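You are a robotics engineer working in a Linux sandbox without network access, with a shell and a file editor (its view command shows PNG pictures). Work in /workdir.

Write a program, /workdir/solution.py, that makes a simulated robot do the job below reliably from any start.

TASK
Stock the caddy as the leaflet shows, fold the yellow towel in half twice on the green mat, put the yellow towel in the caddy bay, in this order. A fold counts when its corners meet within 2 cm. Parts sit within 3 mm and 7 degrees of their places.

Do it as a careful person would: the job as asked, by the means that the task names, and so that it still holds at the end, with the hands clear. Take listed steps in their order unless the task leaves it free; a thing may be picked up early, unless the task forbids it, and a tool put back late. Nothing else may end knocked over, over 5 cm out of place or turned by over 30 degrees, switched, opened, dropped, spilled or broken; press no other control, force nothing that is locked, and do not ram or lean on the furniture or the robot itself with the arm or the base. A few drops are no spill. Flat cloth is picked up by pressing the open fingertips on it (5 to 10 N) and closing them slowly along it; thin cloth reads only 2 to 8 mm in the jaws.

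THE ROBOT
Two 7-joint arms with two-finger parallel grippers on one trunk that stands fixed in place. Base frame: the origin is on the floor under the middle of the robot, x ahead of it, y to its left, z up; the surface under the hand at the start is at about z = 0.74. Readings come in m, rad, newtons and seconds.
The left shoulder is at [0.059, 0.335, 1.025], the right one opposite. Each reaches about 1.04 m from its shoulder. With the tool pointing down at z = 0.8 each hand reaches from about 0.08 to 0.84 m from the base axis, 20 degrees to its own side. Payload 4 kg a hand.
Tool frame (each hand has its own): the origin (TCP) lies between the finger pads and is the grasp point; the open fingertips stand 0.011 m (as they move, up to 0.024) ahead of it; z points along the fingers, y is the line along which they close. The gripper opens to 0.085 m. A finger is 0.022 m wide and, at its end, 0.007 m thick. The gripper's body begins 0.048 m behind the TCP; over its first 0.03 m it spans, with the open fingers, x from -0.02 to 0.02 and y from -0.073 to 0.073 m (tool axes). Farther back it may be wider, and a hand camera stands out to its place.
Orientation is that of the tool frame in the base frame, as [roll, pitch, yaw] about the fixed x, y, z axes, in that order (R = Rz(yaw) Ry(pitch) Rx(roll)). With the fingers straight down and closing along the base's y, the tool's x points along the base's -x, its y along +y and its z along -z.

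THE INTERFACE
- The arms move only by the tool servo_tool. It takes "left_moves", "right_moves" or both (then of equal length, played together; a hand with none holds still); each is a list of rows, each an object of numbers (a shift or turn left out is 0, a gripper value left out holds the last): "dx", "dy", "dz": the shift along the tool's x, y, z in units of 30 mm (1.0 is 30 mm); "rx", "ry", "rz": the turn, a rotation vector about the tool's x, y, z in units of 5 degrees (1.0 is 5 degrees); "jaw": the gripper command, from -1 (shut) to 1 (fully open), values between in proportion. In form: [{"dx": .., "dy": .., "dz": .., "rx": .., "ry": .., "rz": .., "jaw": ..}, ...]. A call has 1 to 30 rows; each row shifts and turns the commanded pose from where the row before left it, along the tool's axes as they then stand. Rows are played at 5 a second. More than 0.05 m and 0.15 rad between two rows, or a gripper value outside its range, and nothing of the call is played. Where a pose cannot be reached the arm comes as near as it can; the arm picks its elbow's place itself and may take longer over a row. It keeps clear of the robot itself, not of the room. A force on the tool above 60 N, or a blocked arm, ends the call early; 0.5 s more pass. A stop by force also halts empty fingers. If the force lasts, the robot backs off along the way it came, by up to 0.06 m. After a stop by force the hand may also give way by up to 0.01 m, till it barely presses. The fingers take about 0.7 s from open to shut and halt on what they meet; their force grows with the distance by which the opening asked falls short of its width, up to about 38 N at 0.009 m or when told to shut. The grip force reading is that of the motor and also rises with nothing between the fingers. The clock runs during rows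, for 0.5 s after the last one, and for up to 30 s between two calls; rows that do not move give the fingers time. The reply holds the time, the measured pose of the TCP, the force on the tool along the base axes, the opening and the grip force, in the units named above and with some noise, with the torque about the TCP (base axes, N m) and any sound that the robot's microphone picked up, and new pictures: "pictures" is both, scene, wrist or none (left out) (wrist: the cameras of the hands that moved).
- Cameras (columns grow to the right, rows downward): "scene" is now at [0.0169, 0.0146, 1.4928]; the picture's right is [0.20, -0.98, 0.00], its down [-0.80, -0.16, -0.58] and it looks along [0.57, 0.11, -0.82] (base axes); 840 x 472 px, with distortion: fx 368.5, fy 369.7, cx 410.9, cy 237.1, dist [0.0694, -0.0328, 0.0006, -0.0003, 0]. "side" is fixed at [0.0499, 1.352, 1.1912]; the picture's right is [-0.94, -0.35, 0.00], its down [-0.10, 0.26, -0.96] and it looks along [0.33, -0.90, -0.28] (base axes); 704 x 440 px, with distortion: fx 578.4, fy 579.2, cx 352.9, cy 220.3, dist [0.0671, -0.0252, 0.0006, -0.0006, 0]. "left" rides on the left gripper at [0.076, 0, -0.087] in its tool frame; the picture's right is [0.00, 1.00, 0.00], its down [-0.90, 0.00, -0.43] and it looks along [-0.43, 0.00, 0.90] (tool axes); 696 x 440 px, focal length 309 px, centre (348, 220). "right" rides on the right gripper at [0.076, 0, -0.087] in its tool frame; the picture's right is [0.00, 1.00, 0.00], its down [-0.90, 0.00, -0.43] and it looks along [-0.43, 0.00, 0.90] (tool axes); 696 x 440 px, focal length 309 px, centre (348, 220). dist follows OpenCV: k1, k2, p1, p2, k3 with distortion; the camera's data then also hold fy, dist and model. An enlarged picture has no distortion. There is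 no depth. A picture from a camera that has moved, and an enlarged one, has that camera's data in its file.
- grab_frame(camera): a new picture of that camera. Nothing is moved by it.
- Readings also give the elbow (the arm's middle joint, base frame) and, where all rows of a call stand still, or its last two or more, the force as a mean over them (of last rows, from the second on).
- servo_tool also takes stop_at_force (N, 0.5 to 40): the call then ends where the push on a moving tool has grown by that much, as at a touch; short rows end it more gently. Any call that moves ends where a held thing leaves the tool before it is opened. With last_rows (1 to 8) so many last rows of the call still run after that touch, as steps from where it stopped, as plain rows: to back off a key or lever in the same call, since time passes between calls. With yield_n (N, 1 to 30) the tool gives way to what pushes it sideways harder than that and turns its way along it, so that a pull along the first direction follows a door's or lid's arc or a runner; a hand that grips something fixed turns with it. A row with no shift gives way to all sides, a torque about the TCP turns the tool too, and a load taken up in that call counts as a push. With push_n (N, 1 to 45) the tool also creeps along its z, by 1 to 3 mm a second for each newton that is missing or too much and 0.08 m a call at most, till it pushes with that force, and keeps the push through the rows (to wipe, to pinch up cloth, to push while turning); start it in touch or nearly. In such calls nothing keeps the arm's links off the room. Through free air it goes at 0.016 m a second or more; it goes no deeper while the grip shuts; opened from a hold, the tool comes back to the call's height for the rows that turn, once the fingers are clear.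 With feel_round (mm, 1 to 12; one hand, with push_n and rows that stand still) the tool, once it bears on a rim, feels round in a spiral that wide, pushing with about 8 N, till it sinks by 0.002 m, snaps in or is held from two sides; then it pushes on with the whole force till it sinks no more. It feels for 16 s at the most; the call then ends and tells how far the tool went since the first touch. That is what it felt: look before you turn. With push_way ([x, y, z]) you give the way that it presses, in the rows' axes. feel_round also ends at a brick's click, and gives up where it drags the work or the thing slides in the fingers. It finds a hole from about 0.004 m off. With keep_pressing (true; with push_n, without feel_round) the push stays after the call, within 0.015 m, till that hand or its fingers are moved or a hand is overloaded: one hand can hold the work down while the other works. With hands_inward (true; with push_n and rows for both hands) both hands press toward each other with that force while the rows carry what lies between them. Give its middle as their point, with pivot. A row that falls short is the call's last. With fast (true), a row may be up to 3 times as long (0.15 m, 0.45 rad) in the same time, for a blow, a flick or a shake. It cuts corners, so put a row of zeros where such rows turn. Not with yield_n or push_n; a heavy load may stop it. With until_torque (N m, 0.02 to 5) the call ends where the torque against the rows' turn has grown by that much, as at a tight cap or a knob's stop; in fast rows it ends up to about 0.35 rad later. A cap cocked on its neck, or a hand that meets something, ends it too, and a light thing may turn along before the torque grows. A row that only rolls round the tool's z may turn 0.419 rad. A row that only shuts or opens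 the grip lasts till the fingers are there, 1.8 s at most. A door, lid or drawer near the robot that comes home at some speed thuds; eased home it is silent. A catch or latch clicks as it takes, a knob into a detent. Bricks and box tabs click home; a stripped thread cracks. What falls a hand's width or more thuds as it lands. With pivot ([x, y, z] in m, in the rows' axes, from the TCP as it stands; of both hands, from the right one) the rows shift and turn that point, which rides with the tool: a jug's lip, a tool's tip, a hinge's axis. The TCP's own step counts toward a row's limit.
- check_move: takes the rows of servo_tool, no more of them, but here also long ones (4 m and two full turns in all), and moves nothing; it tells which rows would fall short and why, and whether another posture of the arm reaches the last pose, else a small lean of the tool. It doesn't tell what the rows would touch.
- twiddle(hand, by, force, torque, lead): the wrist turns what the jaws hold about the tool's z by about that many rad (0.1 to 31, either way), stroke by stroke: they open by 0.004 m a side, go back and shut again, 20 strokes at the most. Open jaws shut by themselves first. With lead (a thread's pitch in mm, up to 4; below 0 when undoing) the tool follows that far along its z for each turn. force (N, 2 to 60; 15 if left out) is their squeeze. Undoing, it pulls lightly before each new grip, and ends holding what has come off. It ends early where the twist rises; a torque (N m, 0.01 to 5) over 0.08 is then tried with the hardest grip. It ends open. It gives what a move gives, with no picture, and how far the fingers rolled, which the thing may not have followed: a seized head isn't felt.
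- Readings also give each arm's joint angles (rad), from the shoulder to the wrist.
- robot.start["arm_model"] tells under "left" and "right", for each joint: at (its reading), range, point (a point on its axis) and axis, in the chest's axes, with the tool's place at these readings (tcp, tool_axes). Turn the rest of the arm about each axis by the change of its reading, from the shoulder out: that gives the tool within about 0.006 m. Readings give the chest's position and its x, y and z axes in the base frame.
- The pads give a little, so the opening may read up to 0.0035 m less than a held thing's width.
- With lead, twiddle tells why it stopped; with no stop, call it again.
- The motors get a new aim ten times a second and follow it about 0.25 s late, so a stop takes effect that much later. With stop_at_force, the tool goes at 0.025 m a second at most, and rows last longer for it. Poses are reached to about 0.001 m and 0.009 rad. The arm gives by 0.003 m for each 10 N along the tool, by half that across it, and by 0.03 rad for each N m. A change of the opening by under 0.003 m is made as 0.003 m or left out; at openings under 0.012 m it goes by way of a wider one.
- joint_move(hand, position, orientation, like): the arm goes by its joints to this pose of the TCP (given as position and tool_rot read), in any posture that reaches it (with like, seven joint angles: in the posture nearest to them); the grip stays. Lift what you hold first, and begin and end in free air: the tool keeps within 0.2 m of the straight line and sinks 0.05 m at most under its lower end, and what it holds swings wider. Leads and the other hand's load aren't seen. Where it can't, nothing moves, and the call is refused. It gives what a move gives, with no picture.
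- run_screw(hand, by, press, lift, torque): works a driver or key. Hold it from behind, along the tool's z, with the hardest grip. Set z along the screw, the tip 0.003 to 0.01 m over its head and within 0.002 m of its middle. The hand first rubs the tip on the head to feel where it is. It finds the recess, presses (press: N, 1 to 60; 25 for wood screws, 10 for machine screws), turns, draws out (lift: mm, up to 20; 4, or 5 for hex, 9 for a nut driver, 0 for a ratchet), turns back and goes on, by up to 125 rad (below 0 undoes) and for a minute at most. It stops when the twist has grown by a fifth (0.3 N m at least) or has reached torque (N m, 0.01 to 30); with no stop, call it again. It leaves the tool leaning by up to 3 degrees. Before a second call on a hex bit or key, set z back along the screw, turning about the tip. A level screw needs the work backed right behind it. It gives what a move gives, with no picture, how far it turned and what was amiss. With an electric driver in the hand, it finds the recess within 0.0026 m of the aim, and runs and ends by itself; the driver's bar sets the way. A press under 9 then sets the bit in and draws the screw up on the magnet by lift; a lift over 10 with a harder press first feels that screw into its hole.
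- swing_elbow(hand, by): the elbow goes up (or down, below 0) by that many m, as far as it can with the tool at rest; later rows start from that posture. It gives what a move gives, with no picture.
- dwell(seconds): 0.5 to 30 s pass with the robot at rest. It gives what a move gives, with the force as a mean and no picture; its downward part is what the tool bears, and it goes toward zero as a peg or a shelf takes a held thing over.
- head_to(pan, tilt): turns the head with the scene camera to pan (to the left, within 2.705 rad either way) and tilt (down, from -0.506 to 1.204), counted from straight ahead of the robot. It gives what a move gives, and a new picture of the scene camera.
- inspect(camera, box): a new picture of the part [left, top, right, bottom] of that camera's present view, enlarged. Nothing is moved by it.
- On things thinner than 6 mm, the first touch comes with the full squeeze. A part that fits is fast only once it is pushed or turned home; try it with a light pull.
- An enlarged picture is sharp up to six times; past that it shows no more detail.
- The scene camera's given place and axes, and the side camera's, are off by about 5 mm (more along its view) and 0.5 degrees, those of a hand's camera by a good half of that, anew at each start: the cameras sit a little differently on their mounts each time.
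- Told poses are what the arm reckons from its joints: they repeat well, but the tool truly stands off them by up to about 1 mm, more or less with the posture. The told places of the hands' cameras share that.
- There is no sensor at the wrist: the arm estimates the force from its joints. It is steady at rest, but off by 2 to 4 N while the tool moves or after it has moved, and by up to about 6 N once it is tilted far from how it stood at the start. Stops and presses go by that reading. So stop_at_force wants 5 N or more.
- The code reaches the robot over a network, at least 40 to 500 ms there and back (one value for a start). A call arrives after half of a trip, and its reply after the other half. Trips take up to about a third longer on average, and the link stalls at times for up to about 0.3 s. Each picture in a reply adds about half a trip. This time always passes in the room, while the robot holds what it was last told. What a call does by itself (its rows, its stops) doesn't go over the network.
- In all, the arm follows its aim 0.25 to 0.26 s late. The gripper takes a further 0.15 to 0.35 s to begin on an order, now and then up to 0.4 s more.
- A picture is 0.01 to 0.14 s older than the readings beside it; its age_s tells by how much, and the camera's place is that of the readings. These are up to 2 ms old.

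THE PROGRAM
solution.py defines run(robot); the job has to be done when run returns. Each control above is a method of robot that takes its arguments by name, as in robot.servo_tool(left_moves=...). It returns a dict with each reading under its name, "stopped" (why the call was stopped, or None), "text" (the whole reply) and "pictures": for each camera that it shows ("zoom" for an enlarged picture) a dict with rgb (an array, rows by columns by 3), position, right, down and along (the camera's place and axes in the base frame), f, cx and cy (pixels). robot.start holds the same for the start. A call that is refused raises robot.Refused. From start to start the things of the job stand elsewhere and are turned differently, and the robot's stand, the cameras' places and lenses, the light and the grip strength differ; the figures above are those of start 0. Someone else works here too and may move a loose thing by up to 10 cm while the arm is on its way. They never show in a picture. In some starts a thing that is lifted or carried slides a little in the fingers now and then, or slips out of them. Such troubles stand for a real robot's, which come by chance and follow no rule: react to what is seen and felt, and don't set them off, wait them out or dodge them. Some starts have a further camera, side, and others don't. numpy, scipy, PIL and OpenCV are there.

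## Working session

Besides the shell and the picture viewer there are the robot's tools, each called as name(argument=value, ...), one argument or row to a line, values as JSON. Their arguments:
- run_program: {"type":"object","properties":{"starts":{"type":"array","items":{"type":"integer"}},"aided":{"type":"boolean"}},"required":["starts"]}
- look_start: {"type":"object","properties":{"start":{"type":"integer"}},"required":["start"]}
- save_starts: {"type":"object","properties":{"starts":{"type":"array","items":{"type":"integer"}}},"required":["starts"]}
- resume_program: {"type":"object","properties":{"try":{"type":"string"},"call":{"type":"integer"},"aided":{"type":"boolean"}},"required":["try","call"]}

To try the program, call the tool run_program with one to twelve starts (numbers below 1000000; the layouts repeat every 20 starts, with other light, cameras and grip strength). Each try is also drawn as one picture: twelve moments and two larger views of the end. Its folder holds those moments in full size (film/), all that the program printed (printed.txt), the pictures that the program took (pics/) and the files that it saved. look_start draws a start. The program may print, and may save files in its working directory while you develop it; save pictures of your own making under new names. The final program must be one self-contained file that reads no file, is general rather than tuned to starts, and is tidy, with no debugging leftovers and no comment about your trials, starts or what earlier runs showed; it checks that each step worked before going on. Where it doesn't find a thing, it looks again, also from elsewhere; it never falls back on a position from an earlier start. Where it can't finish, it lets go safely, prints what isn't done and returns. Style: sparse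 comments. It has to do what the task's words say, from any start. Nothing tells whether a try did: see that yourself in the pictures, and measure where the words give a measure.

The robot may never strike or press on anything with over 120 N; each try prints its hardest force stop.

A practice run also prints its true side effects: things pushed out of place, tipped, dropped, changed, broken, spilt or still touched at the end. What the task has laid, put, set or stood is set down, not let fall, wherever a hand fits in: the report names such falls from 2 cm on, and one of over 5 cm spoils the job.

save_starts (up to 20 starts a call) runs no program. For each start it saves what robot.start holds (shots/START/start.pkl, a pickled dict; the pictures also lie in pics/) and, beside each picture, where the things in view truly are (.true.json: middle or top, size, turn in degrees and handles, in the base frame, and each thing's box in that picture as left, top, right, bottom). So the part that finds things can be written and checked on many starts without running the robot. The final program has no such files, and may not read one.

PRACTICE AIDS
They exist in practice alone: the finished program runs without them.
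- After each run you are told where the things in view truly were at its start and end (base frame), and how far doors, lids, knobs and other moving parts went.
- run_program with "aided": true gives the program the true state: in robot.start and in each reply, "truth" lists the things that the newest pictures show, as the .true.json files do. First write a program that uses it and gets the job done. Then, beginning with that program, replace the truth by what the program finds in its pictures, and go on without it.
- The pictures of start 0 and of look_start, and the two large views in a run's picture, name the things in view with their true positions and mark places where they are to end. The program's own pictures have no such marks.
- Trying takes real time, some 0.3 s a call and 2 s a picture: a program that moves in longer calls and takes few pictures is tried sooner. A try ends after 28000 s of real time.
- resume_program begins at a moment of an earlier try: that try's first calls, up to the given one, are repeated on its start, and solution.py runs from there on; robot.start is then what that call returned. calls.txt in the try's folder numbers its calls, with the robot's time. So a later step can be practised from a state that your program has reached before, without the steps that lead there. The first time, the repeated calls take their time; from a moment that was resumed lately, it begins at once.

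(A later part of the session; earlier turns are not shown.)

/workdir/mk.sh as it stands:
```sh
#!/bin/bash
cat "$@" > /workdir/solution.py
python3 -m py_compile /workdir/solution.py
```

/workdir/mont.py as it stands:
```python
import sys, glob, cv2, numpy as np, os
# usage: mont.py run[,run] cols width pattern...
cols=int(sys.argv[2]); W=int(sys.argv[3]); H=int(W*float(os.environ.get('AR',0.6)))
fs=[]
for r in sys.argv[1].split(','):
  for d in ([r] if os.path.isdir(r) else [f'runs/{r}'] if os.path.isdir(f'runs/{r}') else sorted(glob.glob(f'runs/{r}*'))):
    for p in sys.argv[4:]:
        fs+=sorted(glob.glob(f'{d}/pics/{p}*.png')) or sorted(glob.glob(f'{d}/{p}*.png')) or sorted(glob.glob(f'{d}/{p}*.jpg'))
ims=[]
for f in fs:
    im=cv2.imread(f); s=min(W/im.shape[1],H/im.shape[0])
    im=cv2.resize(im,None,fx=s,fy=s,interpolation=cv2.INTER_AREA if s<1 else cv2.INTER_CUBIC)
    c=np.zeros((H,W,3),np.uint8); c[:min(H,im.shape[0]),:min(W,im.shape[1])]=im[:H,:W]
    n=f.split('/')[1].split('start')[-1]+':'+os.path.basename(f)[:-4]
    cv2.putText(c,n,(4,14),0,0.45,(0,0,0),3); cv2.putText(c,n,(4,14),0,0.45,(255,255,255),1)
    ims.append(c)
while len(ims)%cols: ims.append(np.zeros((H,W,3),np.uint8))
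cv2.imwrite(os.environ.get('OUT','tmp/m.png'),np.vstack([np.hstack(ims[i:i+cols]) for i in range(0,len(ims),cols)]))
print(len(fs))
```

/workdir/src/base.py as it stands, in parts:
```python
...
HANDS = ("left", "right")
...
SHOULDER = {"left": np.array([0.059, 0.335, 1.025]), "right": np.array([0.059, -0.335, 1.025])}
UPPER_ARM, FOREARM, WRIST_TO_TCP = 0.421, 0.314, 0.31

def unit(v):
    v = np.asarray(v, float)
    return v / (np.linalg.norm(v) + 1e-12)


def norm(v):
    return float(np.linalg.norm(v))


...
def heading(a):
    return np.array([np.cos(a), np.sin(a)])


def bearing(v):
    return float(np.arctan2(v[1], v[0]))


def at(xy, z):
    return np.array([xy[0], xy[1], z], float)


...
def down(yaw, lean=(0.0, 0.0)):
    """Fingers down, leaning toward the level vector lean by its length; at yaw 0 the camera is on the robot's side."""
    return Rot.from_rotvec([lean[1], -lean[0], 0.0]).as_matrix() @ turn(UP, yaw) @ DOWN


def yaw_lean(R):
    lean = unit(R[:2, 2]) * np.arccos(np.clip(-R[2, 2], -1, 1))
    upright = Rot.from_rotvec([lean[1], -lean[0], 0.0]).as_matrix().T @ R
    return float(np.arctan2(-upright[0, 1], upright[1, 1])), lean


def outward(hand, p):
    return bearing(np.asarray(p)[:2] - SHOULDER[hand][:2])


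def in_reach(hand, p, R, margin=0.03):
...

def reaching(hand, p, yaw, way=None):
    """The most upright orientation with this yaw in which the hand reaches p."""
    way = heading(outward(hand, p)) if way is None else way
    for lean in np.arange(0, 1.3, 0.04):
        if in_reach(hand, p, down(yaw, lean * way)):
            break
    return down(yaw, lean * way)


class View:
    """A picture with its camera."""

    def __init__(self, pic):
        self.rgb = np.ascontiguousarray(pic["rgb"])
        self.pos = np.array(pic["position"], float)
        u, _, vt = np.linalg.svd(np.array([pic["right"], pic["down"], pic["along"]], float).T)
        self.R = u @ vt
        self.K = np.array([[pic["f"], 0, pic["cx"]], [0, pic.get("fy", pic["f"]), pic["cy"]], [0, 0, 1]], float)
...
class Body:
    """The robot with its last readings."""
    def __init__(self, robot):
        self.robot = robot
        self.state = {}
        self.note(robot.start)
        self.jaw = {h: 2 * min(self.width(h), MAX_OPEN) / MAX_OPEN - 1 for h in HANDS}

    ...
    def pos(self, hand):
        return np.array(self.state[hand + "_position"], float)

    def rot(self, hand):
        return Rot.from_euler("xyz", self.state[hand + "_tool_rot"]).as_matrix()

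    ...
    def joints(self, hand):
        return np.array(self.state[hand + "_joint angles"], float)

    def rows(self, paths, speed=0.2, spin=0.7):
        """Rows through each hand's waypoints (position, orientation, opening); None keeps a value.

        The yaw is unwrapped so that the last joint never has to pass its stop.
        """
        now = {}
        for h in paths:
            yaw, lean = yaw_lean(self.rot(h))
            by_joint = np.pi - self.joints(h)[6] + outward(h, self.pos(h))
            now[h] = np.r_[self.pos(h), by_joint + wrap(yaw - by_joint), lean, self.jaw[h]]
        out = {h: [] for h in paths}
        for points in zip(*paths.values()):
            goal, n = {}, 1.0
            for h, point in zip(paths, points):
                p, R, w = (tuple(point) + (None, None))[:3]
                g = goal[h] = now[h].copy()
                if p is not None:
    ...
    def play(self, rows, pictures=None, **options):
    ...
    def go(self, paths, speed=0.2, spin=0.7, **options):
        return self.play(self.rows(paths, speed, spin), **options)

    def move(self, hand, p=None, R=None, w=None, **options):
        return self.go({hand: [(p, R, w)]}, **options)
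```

View /workdir/tmp/m.png

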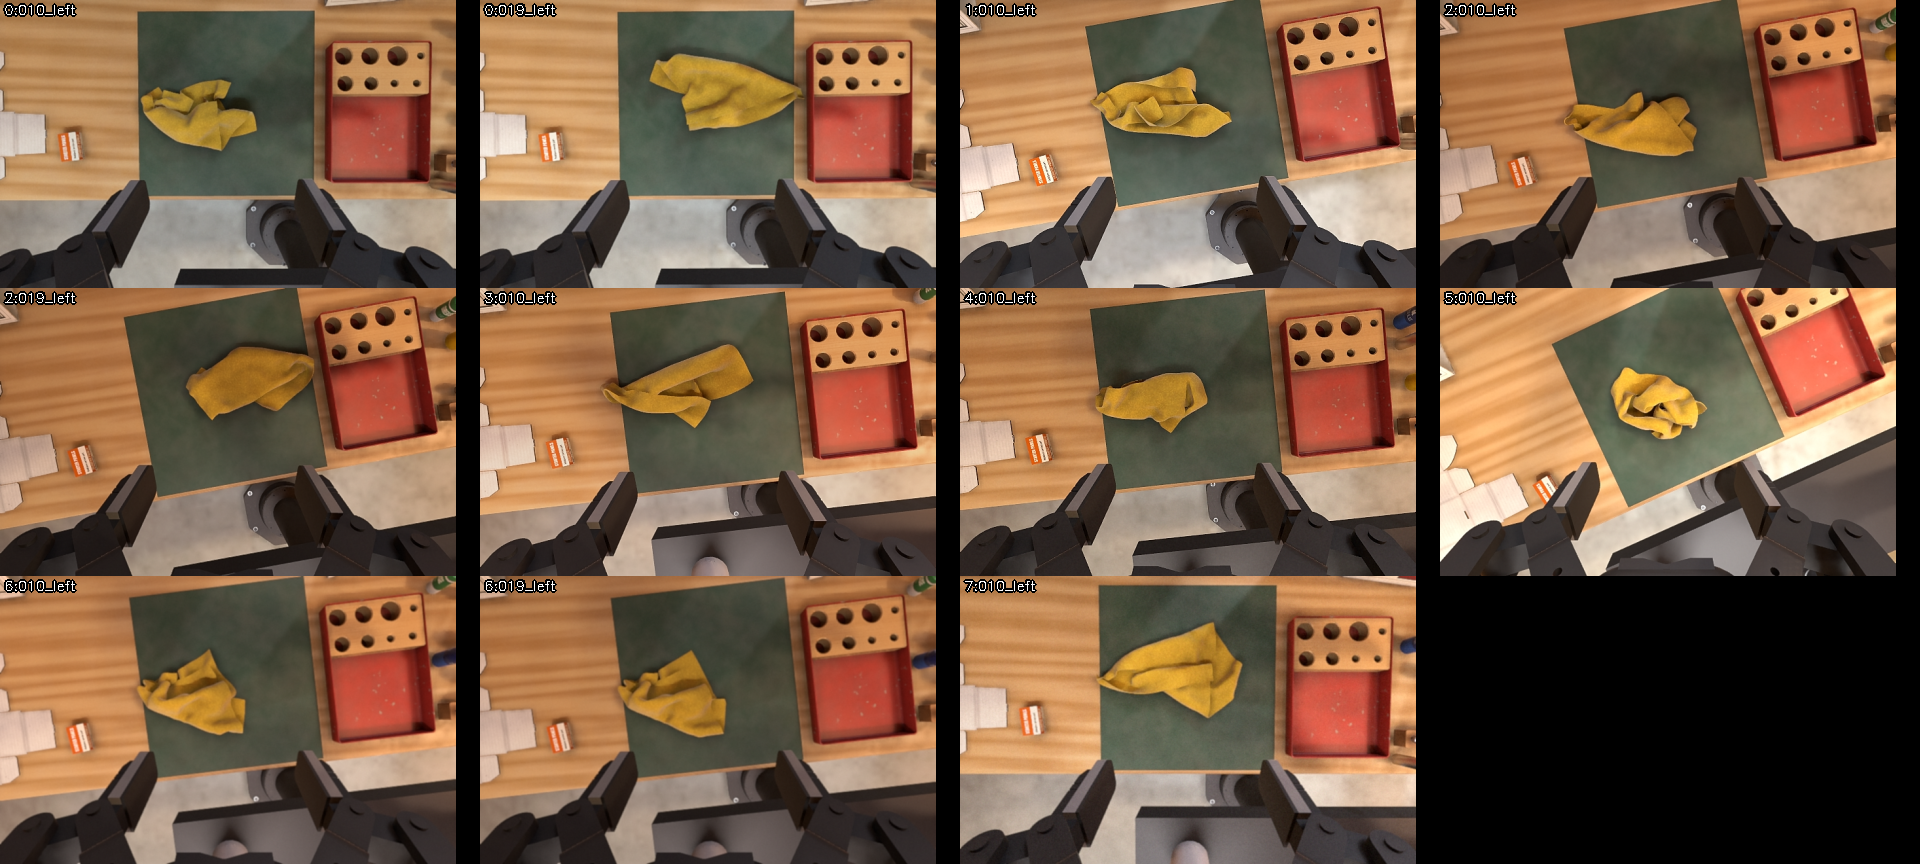

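```bash
cd /workdir; cat > exp/dbg.py <<'EOF'


def log(*a):
    with open("log.txt", "a") as f:
        print(*a, file=f)


def thing(b, name):
    for t in b.state.get("truth", []):
        if t["name"] == name:
            return t


def towel(b):
    return thing(b, "yellow towel")


def mm(v):
    return np.round(np.asarray(v, float) * 1000).astype(int).tolist()


def show(b, tag="", hands=HANDS):
    s = b.state
    log(tag, "t", s["clock"], (s.get("stopped") or "")[:70])
    for h in hands:
        y, l = yaw_lean(b.rot(h))
        log("   ", h, mm(s[h + "_position"]), "yaw %.0f lean %.0f" % (np.degrees(y), np.degrees(norm(l))), "F", s[h + "_force"], "w", s[h + "_gripper_width"], "g", s[h + "_grasp_force"])
    t = towel(b)
    if t:
        log("    towel", mm(t["own_corners"]), t["lies_open"], t["top_z"])


def snap(b, name, reply, cam):
    cv2.imwrite(name + ".jpg", reply["pictures"][cam]["rgb"][:, :, ::-1])


def tip(w):
    return 0.011 + 0.055 * (np.sqrt(1 - ((w / 2 - 0.005) / 0.057) ** 2) - 0.753)


def pinch(b, hand, xy, yaw, w=0.04, z=0.742, hover=0.83, pictures=None, force=7, steps=6):
    o = outward(hand, xy)
    yaw = o + np.pi + (yaw - o + np.pi / 2) % np.pi - np.pi / 2
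    R = reaching(hand, at(xy, hover), yaw, -heading(yaw))
    g = at(xy, z)
    b.go({hand: [(g - R[:, 2] * (hover - z), R, w), (g - R[:, 2] * (tip(w) + 0.008),)]})
    b.play({hand: [{"jaw": b.jaw[hand]}] * 2 + [{"jaw": float(j)} for j in np.linspace(b.jaw[hand], -1, steps + 1)[1:]]}, push_n=force, pictures=pictures)


def survey(b, mat, hand="left"):
    o = outward(hand, mat)
    p = at(mat[:2] - 0.12 * heading(o), 1.12)
    return b.move(hand, p, down(o + np.pi, 0.42 * heading(o)), 0.085, pictures="wrist")
EOF
cat > exp/e4.py <<'EOF'


def run(robot):
    b = Body(robot)
    mat = np.array([0.5, 0.285, 0.742])
    t = towel(b)
    cs, c = np.array(t["own_corners"]), np.array(t["centre"])
    b.move("left", [0.45, 0.5, 0.95], down(np.pi))
    b.move("right", [0.45, -0.1, 1.0], down(np.pi))
    for h, k in (("right", cs[2]), ("left", cs[3])):
        d = unit((k - c)[:2])
        pinch(b, h, k[:2] - 0.022 * d, bearing(d) + (np.pi / 2 if h == "right" else 0), 0.05, pictures="wrist")
        show(b, "pinched " + h)
    def both(x, z, half, lean):
        return {h: (np.array([x, mat[1] + s * half, z]), down(np.pi, [lean, 0])) for h, s in zip(HANDS, (1, -1))}
    def path(*steps):
        return {h: [s[h] for s in steps] for h in HANDS}
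    b.go({h: [(b.pos(h) + [0, 0, 0.15],)] for h in HANDS})
    b.go(path(both(mat[0] + 0.1, 1.1, 0.11, 0.5)), pictures="scene")
    show(b, "up")
    b.go(path(both(mat[0] + 0.1, 1.1, 0.16, 0.5)), pictures="both", stop_at_force=5)
    show(b, "taut")
    half = norm(b.pos("left") - b.pos("right")) / 2 - 0.005
    b.go(path(both(mat[0] + 0.2, 1.08, half, 0.5), both(mat[0] + 0.19, 1.02, half, 0.5), both(mat[0] + 0.12, 1.0, half, 0.5), both(mat[0] - 0.14, 0.775, half, 0.6)), speed=0.12, pictures="both")
    show(b, "laid")
    b.go({h: [(None, None, 0.03)] * 3 + [(b.pos(h) + [-0.04, 0, 0.03],), (b.pos(h) + [-0.04, 0, 0.15],)] for h in HANDS})
    b.move("right", [0.45, -0.1, 1.0], down(np.pi))
    snap(b, "flat", survey(b, mat), "left")
    show(b, "end")
EOF
./mk.sh src/base.py exp/dbg.py exp/e4.py; cat runs/005_start3/calls.txt
```

```text
1 5.6 s servo_tool
2 8.5 s servo_tool
3 15.9 s servo_tool
4 19.2 s servo_tool
5 22.8 s servo_tool
6 26.4 s servo_tool
7 28.8 s servo_tool
8 32.7 s servo_tool
9 36.7 s servo_tool
10 40.7 s servo_tool
11 44.6 s servo_tool
12 47.2 s servo_tool
13 49.7 s servo_tool
```

resume_program(
  try="005_start3",
  call=7,
  aided=true,
)

```text
start 3: the program ran to its end; ended at 64 s after 15 calls; force stops 0; side effects: none; picture: runs/006_start3/film.png
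truly, at the start (base frame, m): mix oil bottle middle [0.481, -0.371, 0.789], turned 1.0 degrees; mix oil bottle middle [0.593, -0.341, 0.789], turned -35.0 degrees; fuel stabilizer bottle middle [0.368, -0.379, 0.796], turned -148.0 degrees; grease jar middle [0.669, -0.241, 0.769], turned -125.0 degrees; plug socket middle [0.524, -0.264, 0.771], turned 54.0 degrees; long spark plug middle [0.36, -0.232, 0.787], turned 0.0 degrees; long spark plug middle [0.36, -0.28, 0.787], turned 0.0 degrees; tire gauge middle [0.36, -0.328, 0.808], turned 0.0 degrees; yellow towel middle [0.514, 0.246, 0.762], its own corners [[0.49, 0.266, 0.743], [0.498, 0.161, 0.782], [0.457, 0.155, 0.785], [0.597, 0.281, 0.743]], 25% lying open; green mat top [0.5, 0.285, 0.742], turned -90.0 degrees; caddy bay top [0.419, -0.06, 0.744], turned -90.0 degrees; tractor caddy middle [0.475, -0.06, 0.757], turned -90.0 degrees
truly, at the end (base frame, m): mix oil bottle middle [0.481, -0.371, 0.789], turned 1.0 degrees; mix oil bottle middle [0.593, -0.341, 0.789], turned -35.0 degrees; fuel stabilizer bottle middle [0.368, -0.379, 0.796], turned -148.0 degrees; grease jar middle [0.669, -0.241, 0.769], turned -125.0 degrees; plug socket middle [0.524, -0.264, 0.771], turned 54.0 degrees; long spark plug middle [0.36, -0.232, 0.787], turned 0.0 degrees; long spark plug middle [0.36, -0.28, 0.787], turned 0.0 degrees; tire gauge middle [0.36, -0.328, 0.808], turned 0.0 degrees; yellow towel middle [0.529, 0.326, 0.757], its own corners [[0.591, 0.262, 0.743], [0.521, 0.176, 0.75], [0.493, 0.317, 0.752], [0.54, 0.331, 0.8]], 28% lying open; green mat top [0.5, 0.285, 0.742], turned -90.0 degrees; caddy bay top [0.419, -0.06, 0.744], turned -90.0 degrees; tractor caddy middle [0.475, -0.06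, 0.757], turned -90.0 degrees
```

```bash
cd /workdir; d=$(ls -d runs/* | tail -1); echo $d; ls $d; cat $d/log.txt; python3 mont.py $d 3 600 00[1-9] 0[1-9]
```

```text
runs/006_start3
calls.txt
film
film.png
flat.jpg
log.txt
pics
printed.txt
solution.py
pinched right t 38.9 
    left [450, 500, 951] yaw 180 lean 0 F [0.2, 0.7, -0.8] w 0.0852 g 0.2
    right [427, -148, 1026] yaw 86 lean 1 F [-0.5, -0.7, 1.2] w 0.0 g 32.9
    towel [[591, 261, 743], [518, 174, 750], [478, 280, 772], [545, 538, 744]] 0.36 0.783
pinched left t 50.4 
    left [544, 516, 766] yaw -95 lean 0 F [0.2, 1.5, 6.2] w 0.0056 g 6.3
    right [427, -149, 1027] yaw 86 lean 1 F [-0.4, -0.7, 0.7] w 0.0 g 33.3
    towel [[591, 261, 743], [519, 175, 750], [489, 285, 758], [549, 540, 741]] 0.35 0.782
up t 52.5 
    left [547, 508, 819] yaw -101 lean 2 F [-1.3, 1.3, -0.8] w 0.0024 g 40.5
    right [425, -147, 1045] yaw 86 lean 1 F [0.4, 0.1, -0.9] w 0.0 g 33.1
    towel [[591, 261, 743], [519, 175, 750], [489, 287, 758], [564, 535, 797]] 0.35 0.822
taut t 53.9 
    left [550, 504, 836] yaw -106 lean 4 F [-0.2, 1.5, -0.4] w 0.0024 g 40.3
    right [425, -146, 1043] yaw 86 lean 1 F [1.4, -0.8, 0.1] w 0.0 g 32.7
    towel [[591, 262, 743], [519, 175, 750], [494, 295, 760], [570, 530, 815]] 0.35 0.839
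laid t 57.3 
    left [500, 343, 816] yaw -110 lean 7 F [-0.1, -0.6, -0.7] w 0.0024 g 40.4
    right [434, 35, 1014] yaw 87 lean 3 F [-0.1, -0.8, 0.1] w 0.0 g 33.0
    towel [[591, 262, 743], [521, 176, 750], [492, 319, 758], [523, 367, 798]] 0.28 0.817
end t 64.0 
    left [380, 298, 1120] yaw 173 lean 24 F [0.3, 0.8, 0.8] w 0.0852 g 0.0
    right [394, 33, 1082] yaw 87 lean 3 F [-0.3, 1.2, 0.1] w 0.03 g 0.2
    towel [[591, 262, 743], [521, 176, 750], [493, 317, 752], [540, 331, 800]] 0.28 0.8
11
```

View /workdir/tmp/m.png

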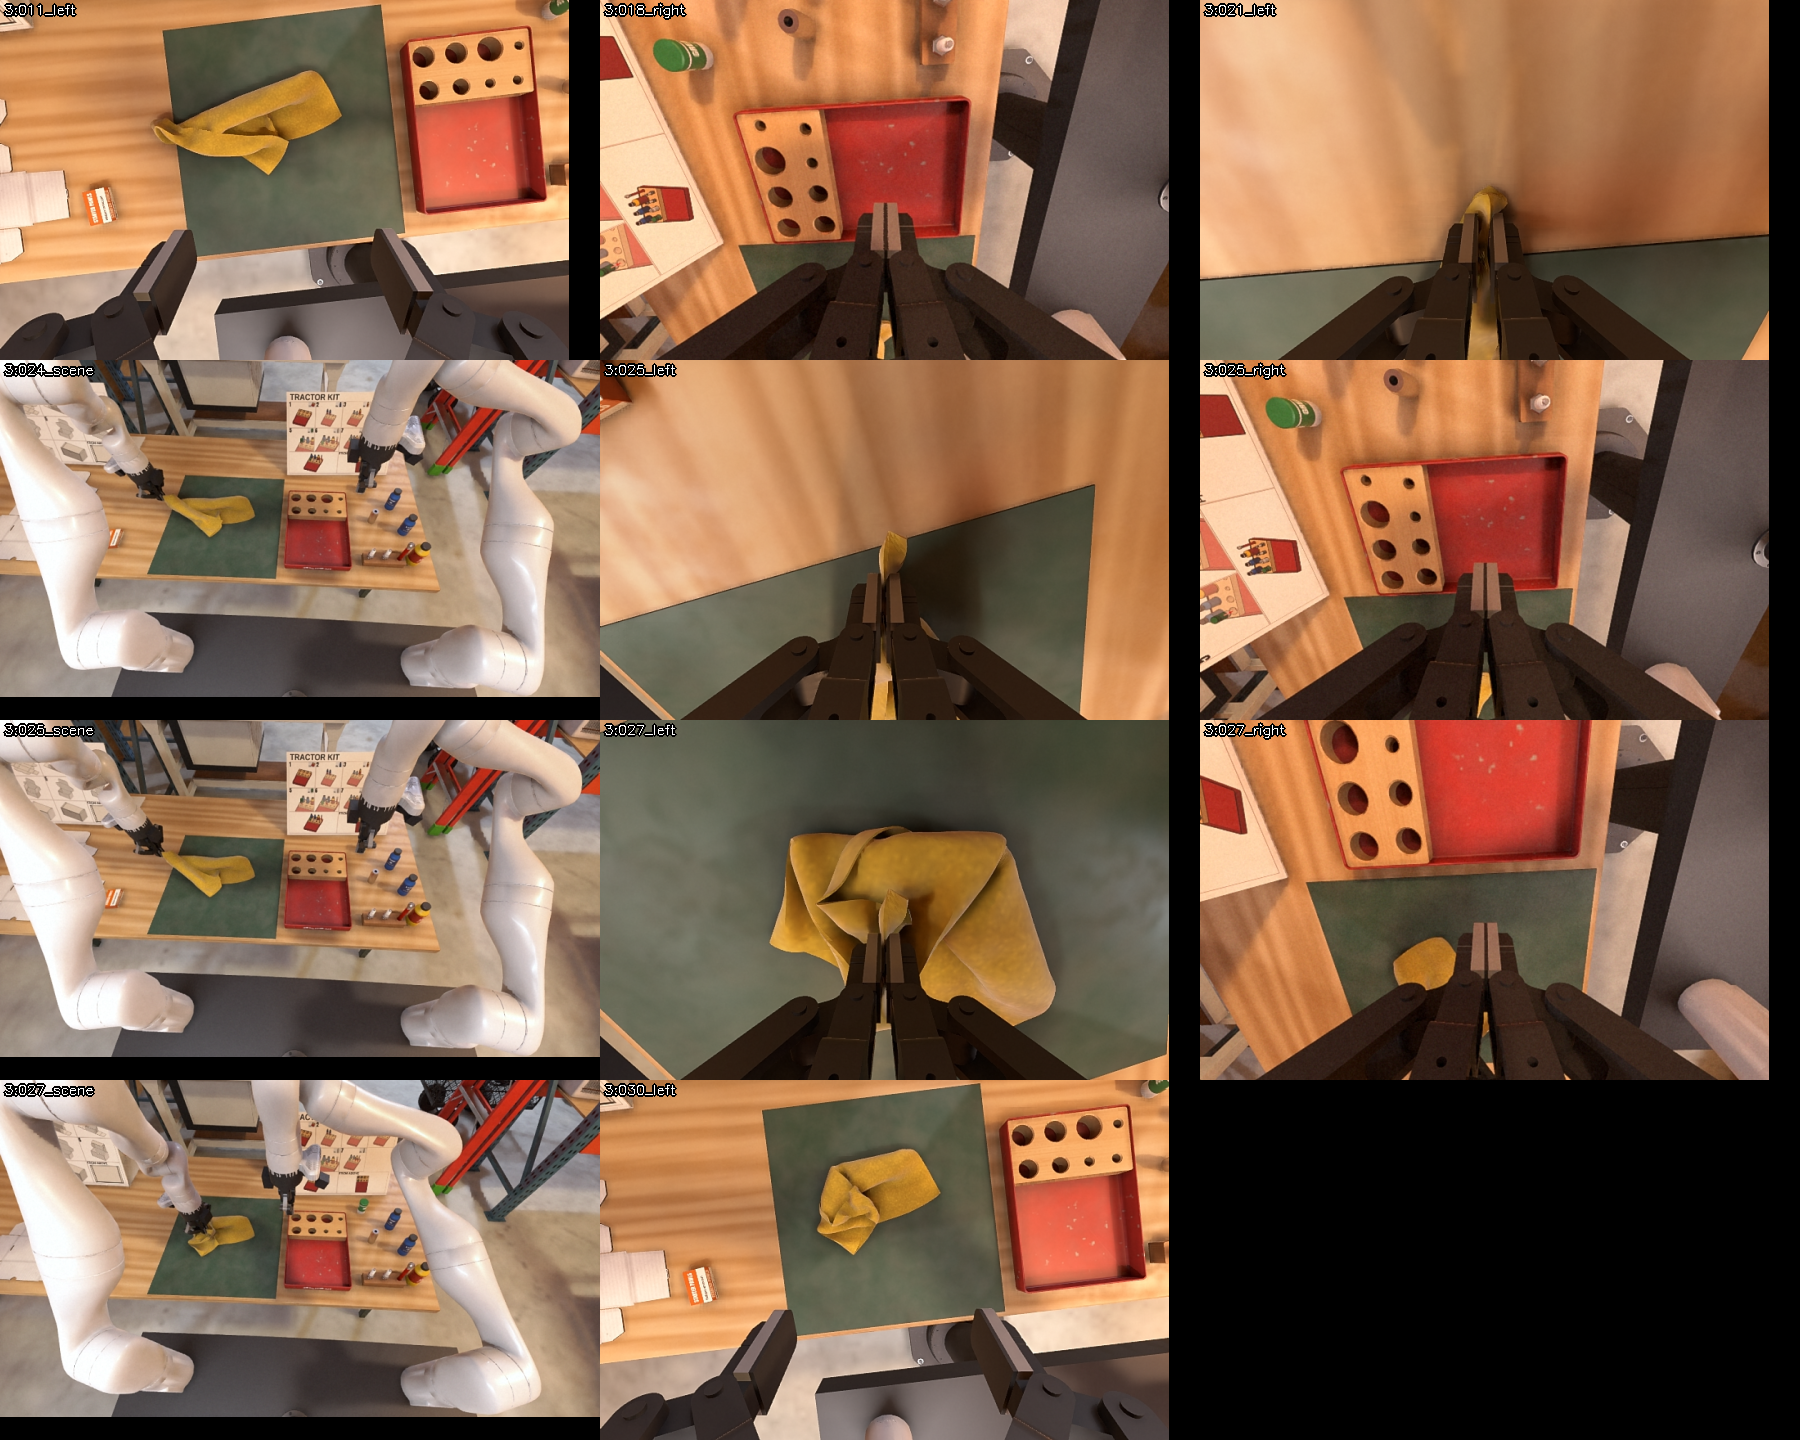

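```bash
cd /workdir; python3 - <<'EOF'
s=open('src/base.py').read()
s=s.replace("by_joint = np.pi - self.joints(h)[6] + outward(h, self.pos(h))","by_joint = np.pi + self.roll_sign[h] * self.joints(h)[6] + outward(h, self.pos(h))")
s=s.replace('''        self.jaw = {h: 2''','''        arms = robot.start["arm_model"] if "arm_model" in robot.start else None
        self.roll_sign = {"left": -1, "right": 1}
        self.jaw = {h: 2''')
open('src/base.py','w').write(s)
s=open('exp/dbg.py').read()
s+='''

_note = Body.note


def note(self, reply):
    for line in reply.get("text", "").split("\\n"):
        if not line.startswith(("clock", "left_", "right_", "chest", "head", "left joints", "right joints", "taken")) and "times; it has" not in line and line:
            log("      >", reply.get("clock"), line[:260])
    return _note(self, reply)


Body.note = note
'''
open('exp/dbg.py','w').write(s)
EOF
./mk.sh src/base.py exp/dbg.py exp/e4.py
```

```text
(no output)
```

resume_program(
  try="005_start3",
  call=7,
  aided=true,
)

```text
start 3: the program ran to its end; ended at 82 s after 13 calls; force stops 0; side effects: none; picture: runs/007_start3/film.png
truly, at the start (base frame, m): mix oil bottle middle [0.481, -0.371, 0.789], turned 1.0 degrees; mix oil bottle middle [0.593, -0.341, 0.789], turned -35.0 degrees; fuel stabilizer bottle middle [0.368, -0.379, 0.796], turned -148.0 degrees; grease jar middle [0.669, -0.241, 0.769], turned -125.0 degrees; plug socket middle [0.524, -0.264, 0.771], turned 54.0 degrees; long spark plug middle [0.36, -0.232, 0.787], turned 0.0 degrees; long spark plug middle [0.36, -0.28, 0.787], turned 0.0 degrees; tire gauge middle [0.36, -0.328, 0.808], turned 0.0 degrees; yellow towel middle [0.514, 0.246, 0.762], its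 own corners [[0.49, 0.266, 0.743], [0.498, 0.161, 0.782], [0.457, 0.155, 0.785], [0.597, 0.281, 0.743]], 25% lying open; green mat top [0.5, 0.285, 0.742], turned -90.0 degrees; caddy bay top [0.419, -0.06, 0.744], turned -90.0 degrees; tractor caddy middle [0.475, -0.06, 0.757], turned -90.0 degrees
truly, at the end (base frame, m): mix oil bottle middle [0.481, -0.371, 0.789], turned 1.0 degrees; mix oil bottle middle [0.593, -0.341, 0.789], turned -35.0 degrees; fuel stabilizer bottle middle [0.368, -0.379, 0.796], turned -148.0 degrees; grease jar middle [0.669, -0.241, 0.769], turned -125.0 degrees; plug socket middle [0.524, -0.264, 0.771], turned 54.0 degrees; long spark plug middle [0.36, -0.232, 0.787], turned 0.0 degrees; long spark plug middle [0.36, -0.28, 0.787], turned 0.0 degrees; tire gauge middle [0.36, -0.328, 0.808], turned 0.0 degrees; yellow towel middle [0.675, 0.449, 0.766], its own corners [[0.715, 0.489, 0.743], [0.608, 0.43, 0.743], [0.661, 0.435, 0.744], [0.742, 0.452, 0.774]], 19% lying open; green mat top [0.5, 0.285, 0.742], turned -90.0 degrees; caddy bay top [0.419, -0.06, 0.744], turned -90.0 degrees; tractor caddy middle [0.475, -0.06, 0.757], turned -90.0 degrees; leaflet middle [0.847, -0.141, 0.873], turned -88.0 degrees
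```

```bash
cd /workdir; d=$(ls -d runs/* | tail -1); echo $d; cat $d/log.txt; python3 mont.py $d 3 520 01[2-9] 0[2-9]
```

```text
runs/007_start3
      > 41.6 right hand out of reach, approached as far as the arm can: row 20 (row 20: joint 4 at its end (1 is at the shoulder); short by 0.016 m and 0.105 rad)
pinched right t 44.0 
    left [450, 499, 951] yaw 180 lean 0 F [-0.3, -0.6, -0.1] w 0.0852 g 0.1
    right [519, 140, 838] yaw -82 lean 50 F [-1.4, 0.5, 1.4] w 0.0 g 31.3
    towel [[591, 261, 743], [518, 174, 750], [478, 280, 772], [545, 538, 744]] 0.36 0.783
pinched left t 55.6 
    left [544, 517, 766] yaw -96 lean 0 F [-0.5, 0.4, 5.7] w 0.0065 g 4.1
    right [519, 140, 838] yaw -82 lean 50 F [-1.2, 0.5, 2.2] w 0.0 g 30.6
    towel [[591, 261, 743], [519, 175, 751], [489, 285, 758], [548, 540, 741]] 0.35 0.782
      > 62.4 right hand out of reach, approached as far as the arm can: row 3 (row 3: joint 4, 6 at its end (1 is at the shoulder); short by 0.019 m and 0.0 rad)
up t 67.4 
    left [599, 395, 1101] yaw -180 lean 29 F [-0.4, 0.0, 1.6] w 0.0024 g 40.5
    right [599, 175, 1100] yaw -180 lean 29 F [0.4, -1.7, -0.8] w 0.0 g 30.8
    towel [[608, 451, 800], [544, 371, 743], [570, 378, 874], [634, 383, 1094]] 0.14 1.095
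taut t 70.1 
    left [600, 446, 1100] yaw -180 lean 29 F [-0.5, -1.4, 1.0] w 0.0024 g 40.6
    right [600, 125, 1100] yaw -180 lean 28 F [0.7, -1.3, -0.6] w 0.0 g 30.5
    towel [[601, 504, 800], [549, 410, 743], [573, 429, 873], [634, 433, 1093]] 0.14 1.094
      > 72.3 right hand out of reach, approached as far as the arm can: row 5 (row 5: joint 4 at its end (1 is at the shoulder); short by 0.019 m and 0.0 rad)
laid t 72.3 
    left [700, 439, 1080] yaw 180 lean 29 F [-1.6, 0.2, 0.7] w 0.0024 g 41.0
    right [682, 127, 1083] yaw 180 lean 29 F [0.8, -1.3, -0.6] w 0.0 g 31.3
    towel [[727, 486, 779], [607, 431, 746], [669, 422, 853], [734, 426, 1073]] 0.15 1.074
      > 76.2 right hand out of reach, approached as far as the arm can: row 6 (row 6: joint 4 at its end (1 is at the shoulder); short by 0.011 m and 0.0 rad)
end t 82.1 
    left [381, 298, 1121] yaw 174 lean 24 F [1.1, 0.4, -0.2] w 0.0852 g 0.1
    right [450, -101, 1002] yaw -180 lean 0 F [0.3, 1.0, -0.5] w 0.03 g 0.1
    towel [[715, 489, 743], [608, 430, 743], [661, 435, 744], [742, 452, 774]] 0.19 0.823
11
```

View /workdir/tmp/m.png

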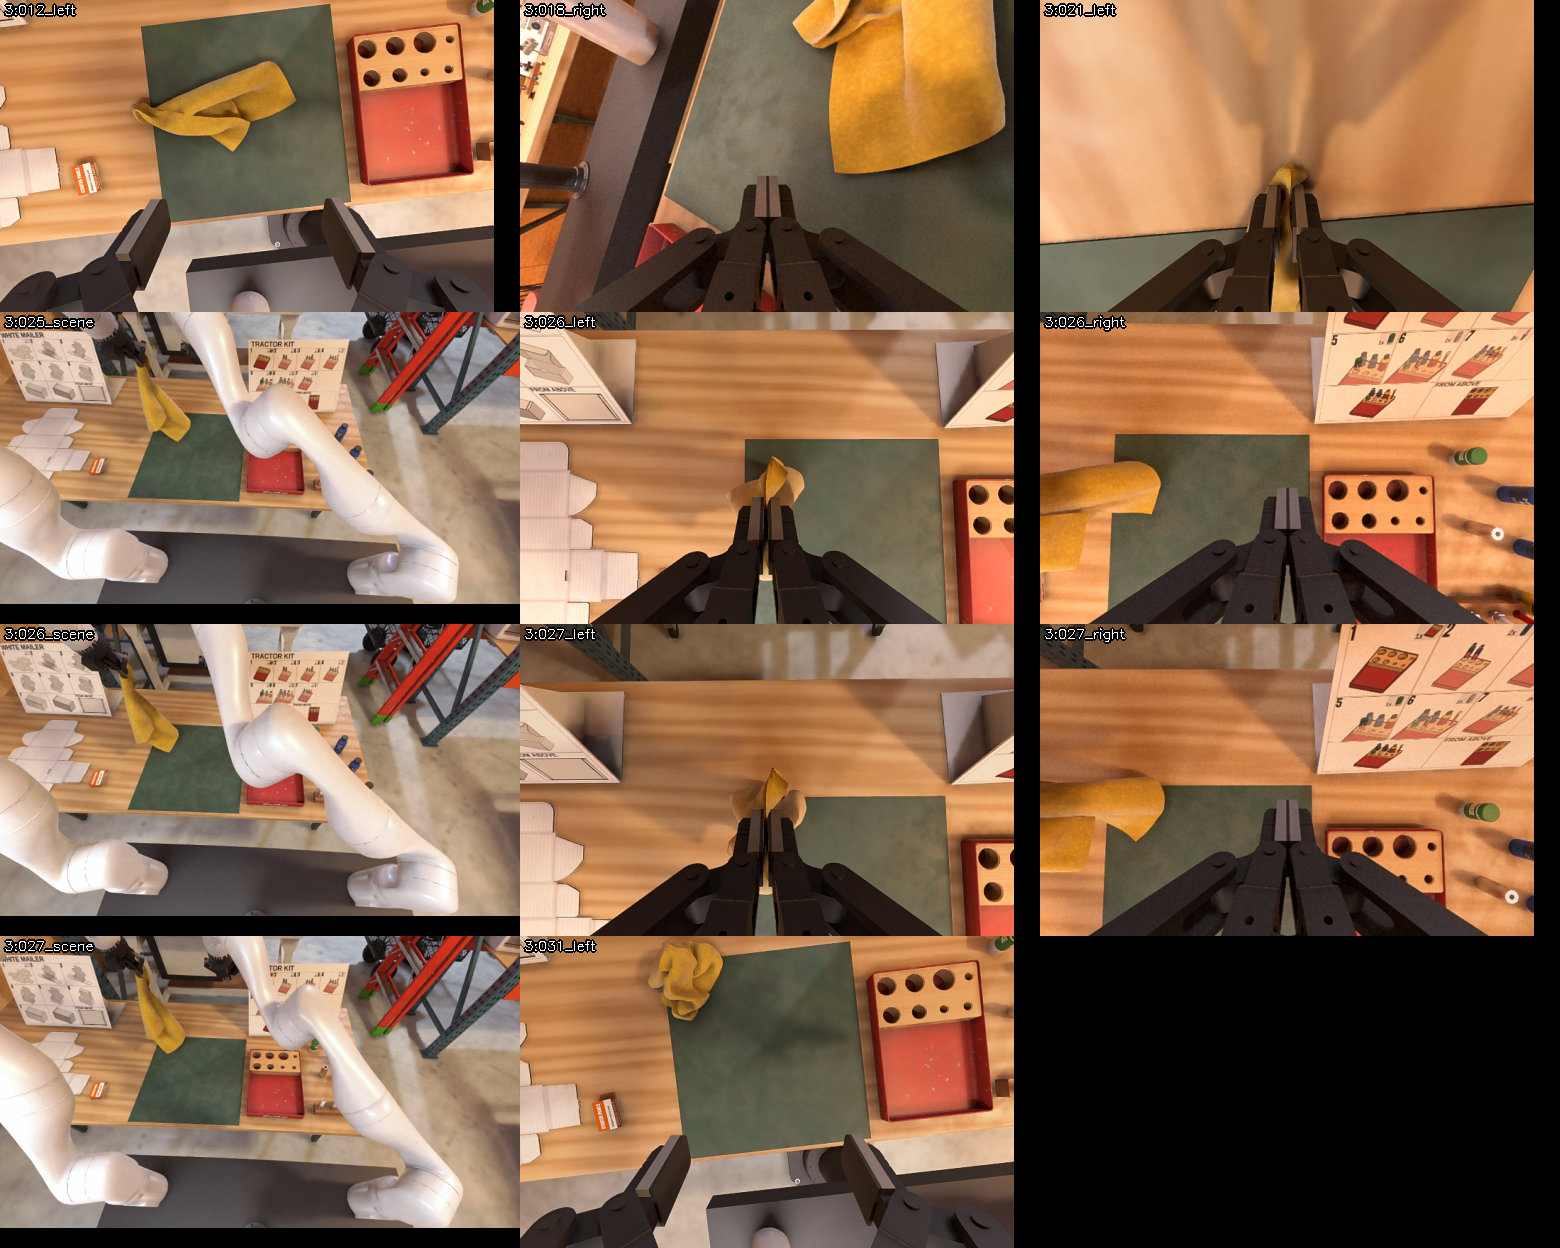

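```bash
cd /workdir; python3 - <<'EOF'
s=open('src/base.py').read()
a=s.index('def reaching('); e=s.index('class View')
s=s[:a]+'''def reaching(hand, p, yaw, lean=(0.0, 0.0)):
    """This orientation, leaning outward by as much more as it takes to reach p."""
    for extra in np.arange(0, 1.2, 0.04):
        R = down(yaw, np.asarray(lean) + extra * heading(outward(hand, p)))
        if in_reach(hand, np.asarray(p, float), R):
            break
    return R


'''+s[e:]
s=s.replace('''        arms = robot.start["arm_model"] if "arm_model" in robot.start else None
        self.roll_sign = {"left": -1, "right": 1}
''','').replace("self.roll_sign[h]","ROLL_SIGN[h]").replace("UPPER_ARM, FOREARM, W",'ROLL_SIGN = {"left": -1, "right": 1}\nUPPER_ARM, FOREARM, W')
open('src/base.py','w').write(s)
s=open('exp/dbg.py').read()
a=s.index('def pinch('); e=s.index('def survey')
s=s[:a]+'''def pinch_pose(hand, xy, yaw, least=0.0):
    o = outward(hand, xy)
    best = None
    for off in np.radians(np.arange(-90, 91, 7.5)):
        y = o + np.pi + (yaw + off - o + np.pi / 2) % np.pi - np.pi / 2
        for lean in np.arange(least, 0.9, 0.05):
            R = down(y, -lean * heading(y))
            if all(in_reach(hand, at(xy, 0.75) - k * R[:, 2], R) for k in (0.0, 0.1)):
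                if best is None or abs(off) + 0.7 * lean < best[0]:
                    best = abs(off) + 0.7 * lean, R
                break
    return best[1]


def pinch(b, hand, xy, yaw, w=0.04, z=0.742, hover=0.08, pictures=None, force=7, steps=6, least=0.0):
    R = pinch_pose(hand, xy, yaw, least)
    lean = norm(yaw_lean(R)[1])
    g = at(xy, z + 0.011 * np.sin(lean))
    b.go({hand: [(g - R[:, 2] * hover, R, w), (g - R[:, 2] * (tip(w) + 0.006),)]})
    b.play({hand: [{"jaw": b.jaw[hand]}] * 2 + [{"jaw": float(j)} for j in np.linspace(b.jaw[hand], -1, steps + 1)[1:]]}, push_n=force, pictures=pictures)


'''+s[e:]
open('exp/dbg.py','w').write(s)
s=open('exp/e4.py').read()
s=s.replace("(np.array([x, mat[1] + s * half, z]), down(np.pi, [lean, 0]))","(np.array([x, mat[1] + s * half, z]), reaching(h, [x, mat[1] + s * half, z], np.pi, [lean, 0]))")
s=s.replace("b.go({h: [(b.pos(h) + [0, 0, 0.15],)] for h in HANDS})","b.go({h: [(b.pos(h) + [0, 0, 0.15], reaching(h, b.pos(h) + [0, 0, 0.15], *yaw_lean(b.rot(h))))] for h in HANDS})")
s=s.replace("(np.pi / 2 if h == \"right\" else 0)","0")
open('exp/e4.py','w').write(s)
EOF
./mk.sh src/base.py exp/dbg.py exp/e4.py
```

```text
(no output)
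```

resume_program(
  try="005_start3",
  call=7,
  aided=true,
)

```text
start 3: the program ran to its end; ended at 75 s after 13 calls; force stops 0; side effects: none; picture: runs/008_start3/film.png
truly, at the start (base frame, m): mix oil bottle middle [0.481, -0.371, 0.789], turned 1.0 degrees; mix oil bottle middle [0.593, -0.341, 0.789], turned -35.0 degrees; fuel stabilizer bottle middle [0.368, -0.379, 0.796], turned -148.0 degrees; grease jar middle [0.669, -0.241, 0.769], turned -125.0 degrees; plug socket middle [0.524, -0.264, 0.771], turned 54.0 degrees; long spark plug middle [0.36, -0.232, 0.787], turned 0.0 degrees; long spark plug middle [0.36, -0.28, 0.787], turned 0.0 degrees; tire gauge middle [0.36, -0.328, 0.808], turned 0.0 degrees; yellow towel middle [0.514, 0.246, 0.762], its own corners [[0.49, 0.266, 0.743], [0.498, 0.161, 0.782], [0.457, 0.155, 0.785], [0.597, 0.281, 0.743]], 25% lying open; green mat top [0.5, 0.285, 0.742], turned -90.0 degrees; caddy bay top [0.419, -0.06, 0.744], turned -90.0 degrees; tractor caddy middle [0.475, -0.06, 0.757], turned -90.0 degrees
truly, at the end (base frame, m): mix oil bottle middle [0.481, -0.371, 0.789], turned 1.0 degrees; mix oil bottle middle [0.593, -0.341, 0.789], turned -35.0 degrees; fuel stabilizer bottle middle [0.368, -0.379, 0.796], turned -148.0 degrees; grease jar middle [0.669, -0.241, 0.769], turned -125.0 degrees; plug socket middle [0.524, -0.264, 0.771], turned 54.0 degrees; long spark plug middle [0.36, -0.232, 0.787], turned 0.0 degrees; long spark plug middle [0.36, -0.28, 0.787], turned 0.0 degrees; tire gauge middle [0.36, -0.328, 0.808], turned 0.0 degrees; yellow towel middle [0.555, 0.262, 0.754], its own corners [[0.694, 0.276, 0.743], [0.512, 0.209, 0.743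], [0.547, 0.181, 0.798], [0.486, 0.422, 0.775]], 37% lying open; green mat top [0.5, 0.285, 0.742], turned -90.0 degrees; caddy bay top [0.419, -0.06, 0.744], turned -90.0 degrees; tractor caddy middle [0.475, -0.06, 0.757], turned -90.0 degrees; leaflet middle [0.847, -0.141, 0.873], turned -88.0 degrees
```

```bash
cd /workdir; d=$(ls -d runs/* | tail -1); echo $d; cat $d/log.txt; python3 mont.py $d 3 520 01[3-9] 0[2-9]
```

```text
runs/008_start3
pinched right t 43.5 
    left [449, 501, 951] yaw 180 lean 0 F [1.5, -0.1, -0.1] w 0.0852 g 0.0
    right [484, 300, 770] yaw -124 lean 15 F [-4.1, 2.6, 7.0] w 0.0029 g 39.1
    towel [[591, 262, 743], [510, 182, 750], [475, 284, 770], [540, 539, 748]] 0.34 0.783
pinched left t 55.0 
    left [545, 517, 767] yaw -95 lean 0 F [-1.6, 0.0, 7.1] w 0.0079 g 6.6
    right [484, 299, 770] yaw -125 lean 15 F [-3.2, 2.7, 7.3] w 0.0029 g 38.7
    towel [[591, 262, 743], [512, 182, 750], [475, 284, 770], [549, 538, 741]] 0.34 0.781
up t 60.3 
    left [601, 387, 1101] yaw 180 lean 29 F [2.5, -10.5, 0.7] w 0.0024 g 36.5
    right [596, 183, 1098] yaw -179 lean 34 F [-1.7, 10.5, -3.0] w 0.0032 g 39.6
    towel [[648, 277, 827], [590, 192, 957], [581, 182, 1095], [635, 380, 1085]] 0.14 1.104
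      > 61.6 stopped in row 1 (left hand): the force on the tool changed by as much as was asked; the commanded pose now lies on the row's line, as far along as the tool got
taut t 61.6 stopped in row 1 (left hand): the force on the tool changed by as much
    left [601, 384, 1102] yaw 180 lean 29 F [0.5, -3.9, 2.5] w 0.0024 g 35.6
    right [592, 185, 1100] yaw -178 lean 33 F [-0.5, 4.5, -1.3] w 0.0032 g 39.1
    towel [[619, 275, 823], [597, 195, 955], [577, 184, 1097], [635, 377, 1087]] 0.12 1.105
      > 66.7 left hand out of reach, approached as far as the arm can: row 18 (row 18: joint 4 at its end (1 is at the shoulder); short by 0.012 m and 0.035 rad)
laid t 66.7 
    left [523, 384, 917] yaw 180 lean 52 F [-0.6, -2.1, 1.4] w 0.0024 g 35.5
    right [518, 189, 911] yaw 180 lean 32 F [-0.2, 1.5, -1.6] w 0.0029 g 38.8
    towel [[694, 276, 743], [521, 213, 772], [503, 189, 908], [560, 377, 915]] 0.29 0.917
      > 69.3 left hand out of reach, approached as far as the arm can: row 4 (row 4: joint 4 at its end (1 is at the shoulder); short by 0.022 m and 0.0 rad)
end t 75.4 
    left [382, 299, 1120] yaw 173 lean 24 F [-0.2, -0.6, 0.5] w 0.0852 g 0.0
    right [450, -100, 1000] yaw 180 lean 0 F [0.0, -0.5, 0.9] w 0.03 g 0.0
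    towel [[694, 276, 743], [512, 209, 743], [547, 181, 798], [486, 422, 775]] 0.37 0.798
10
```

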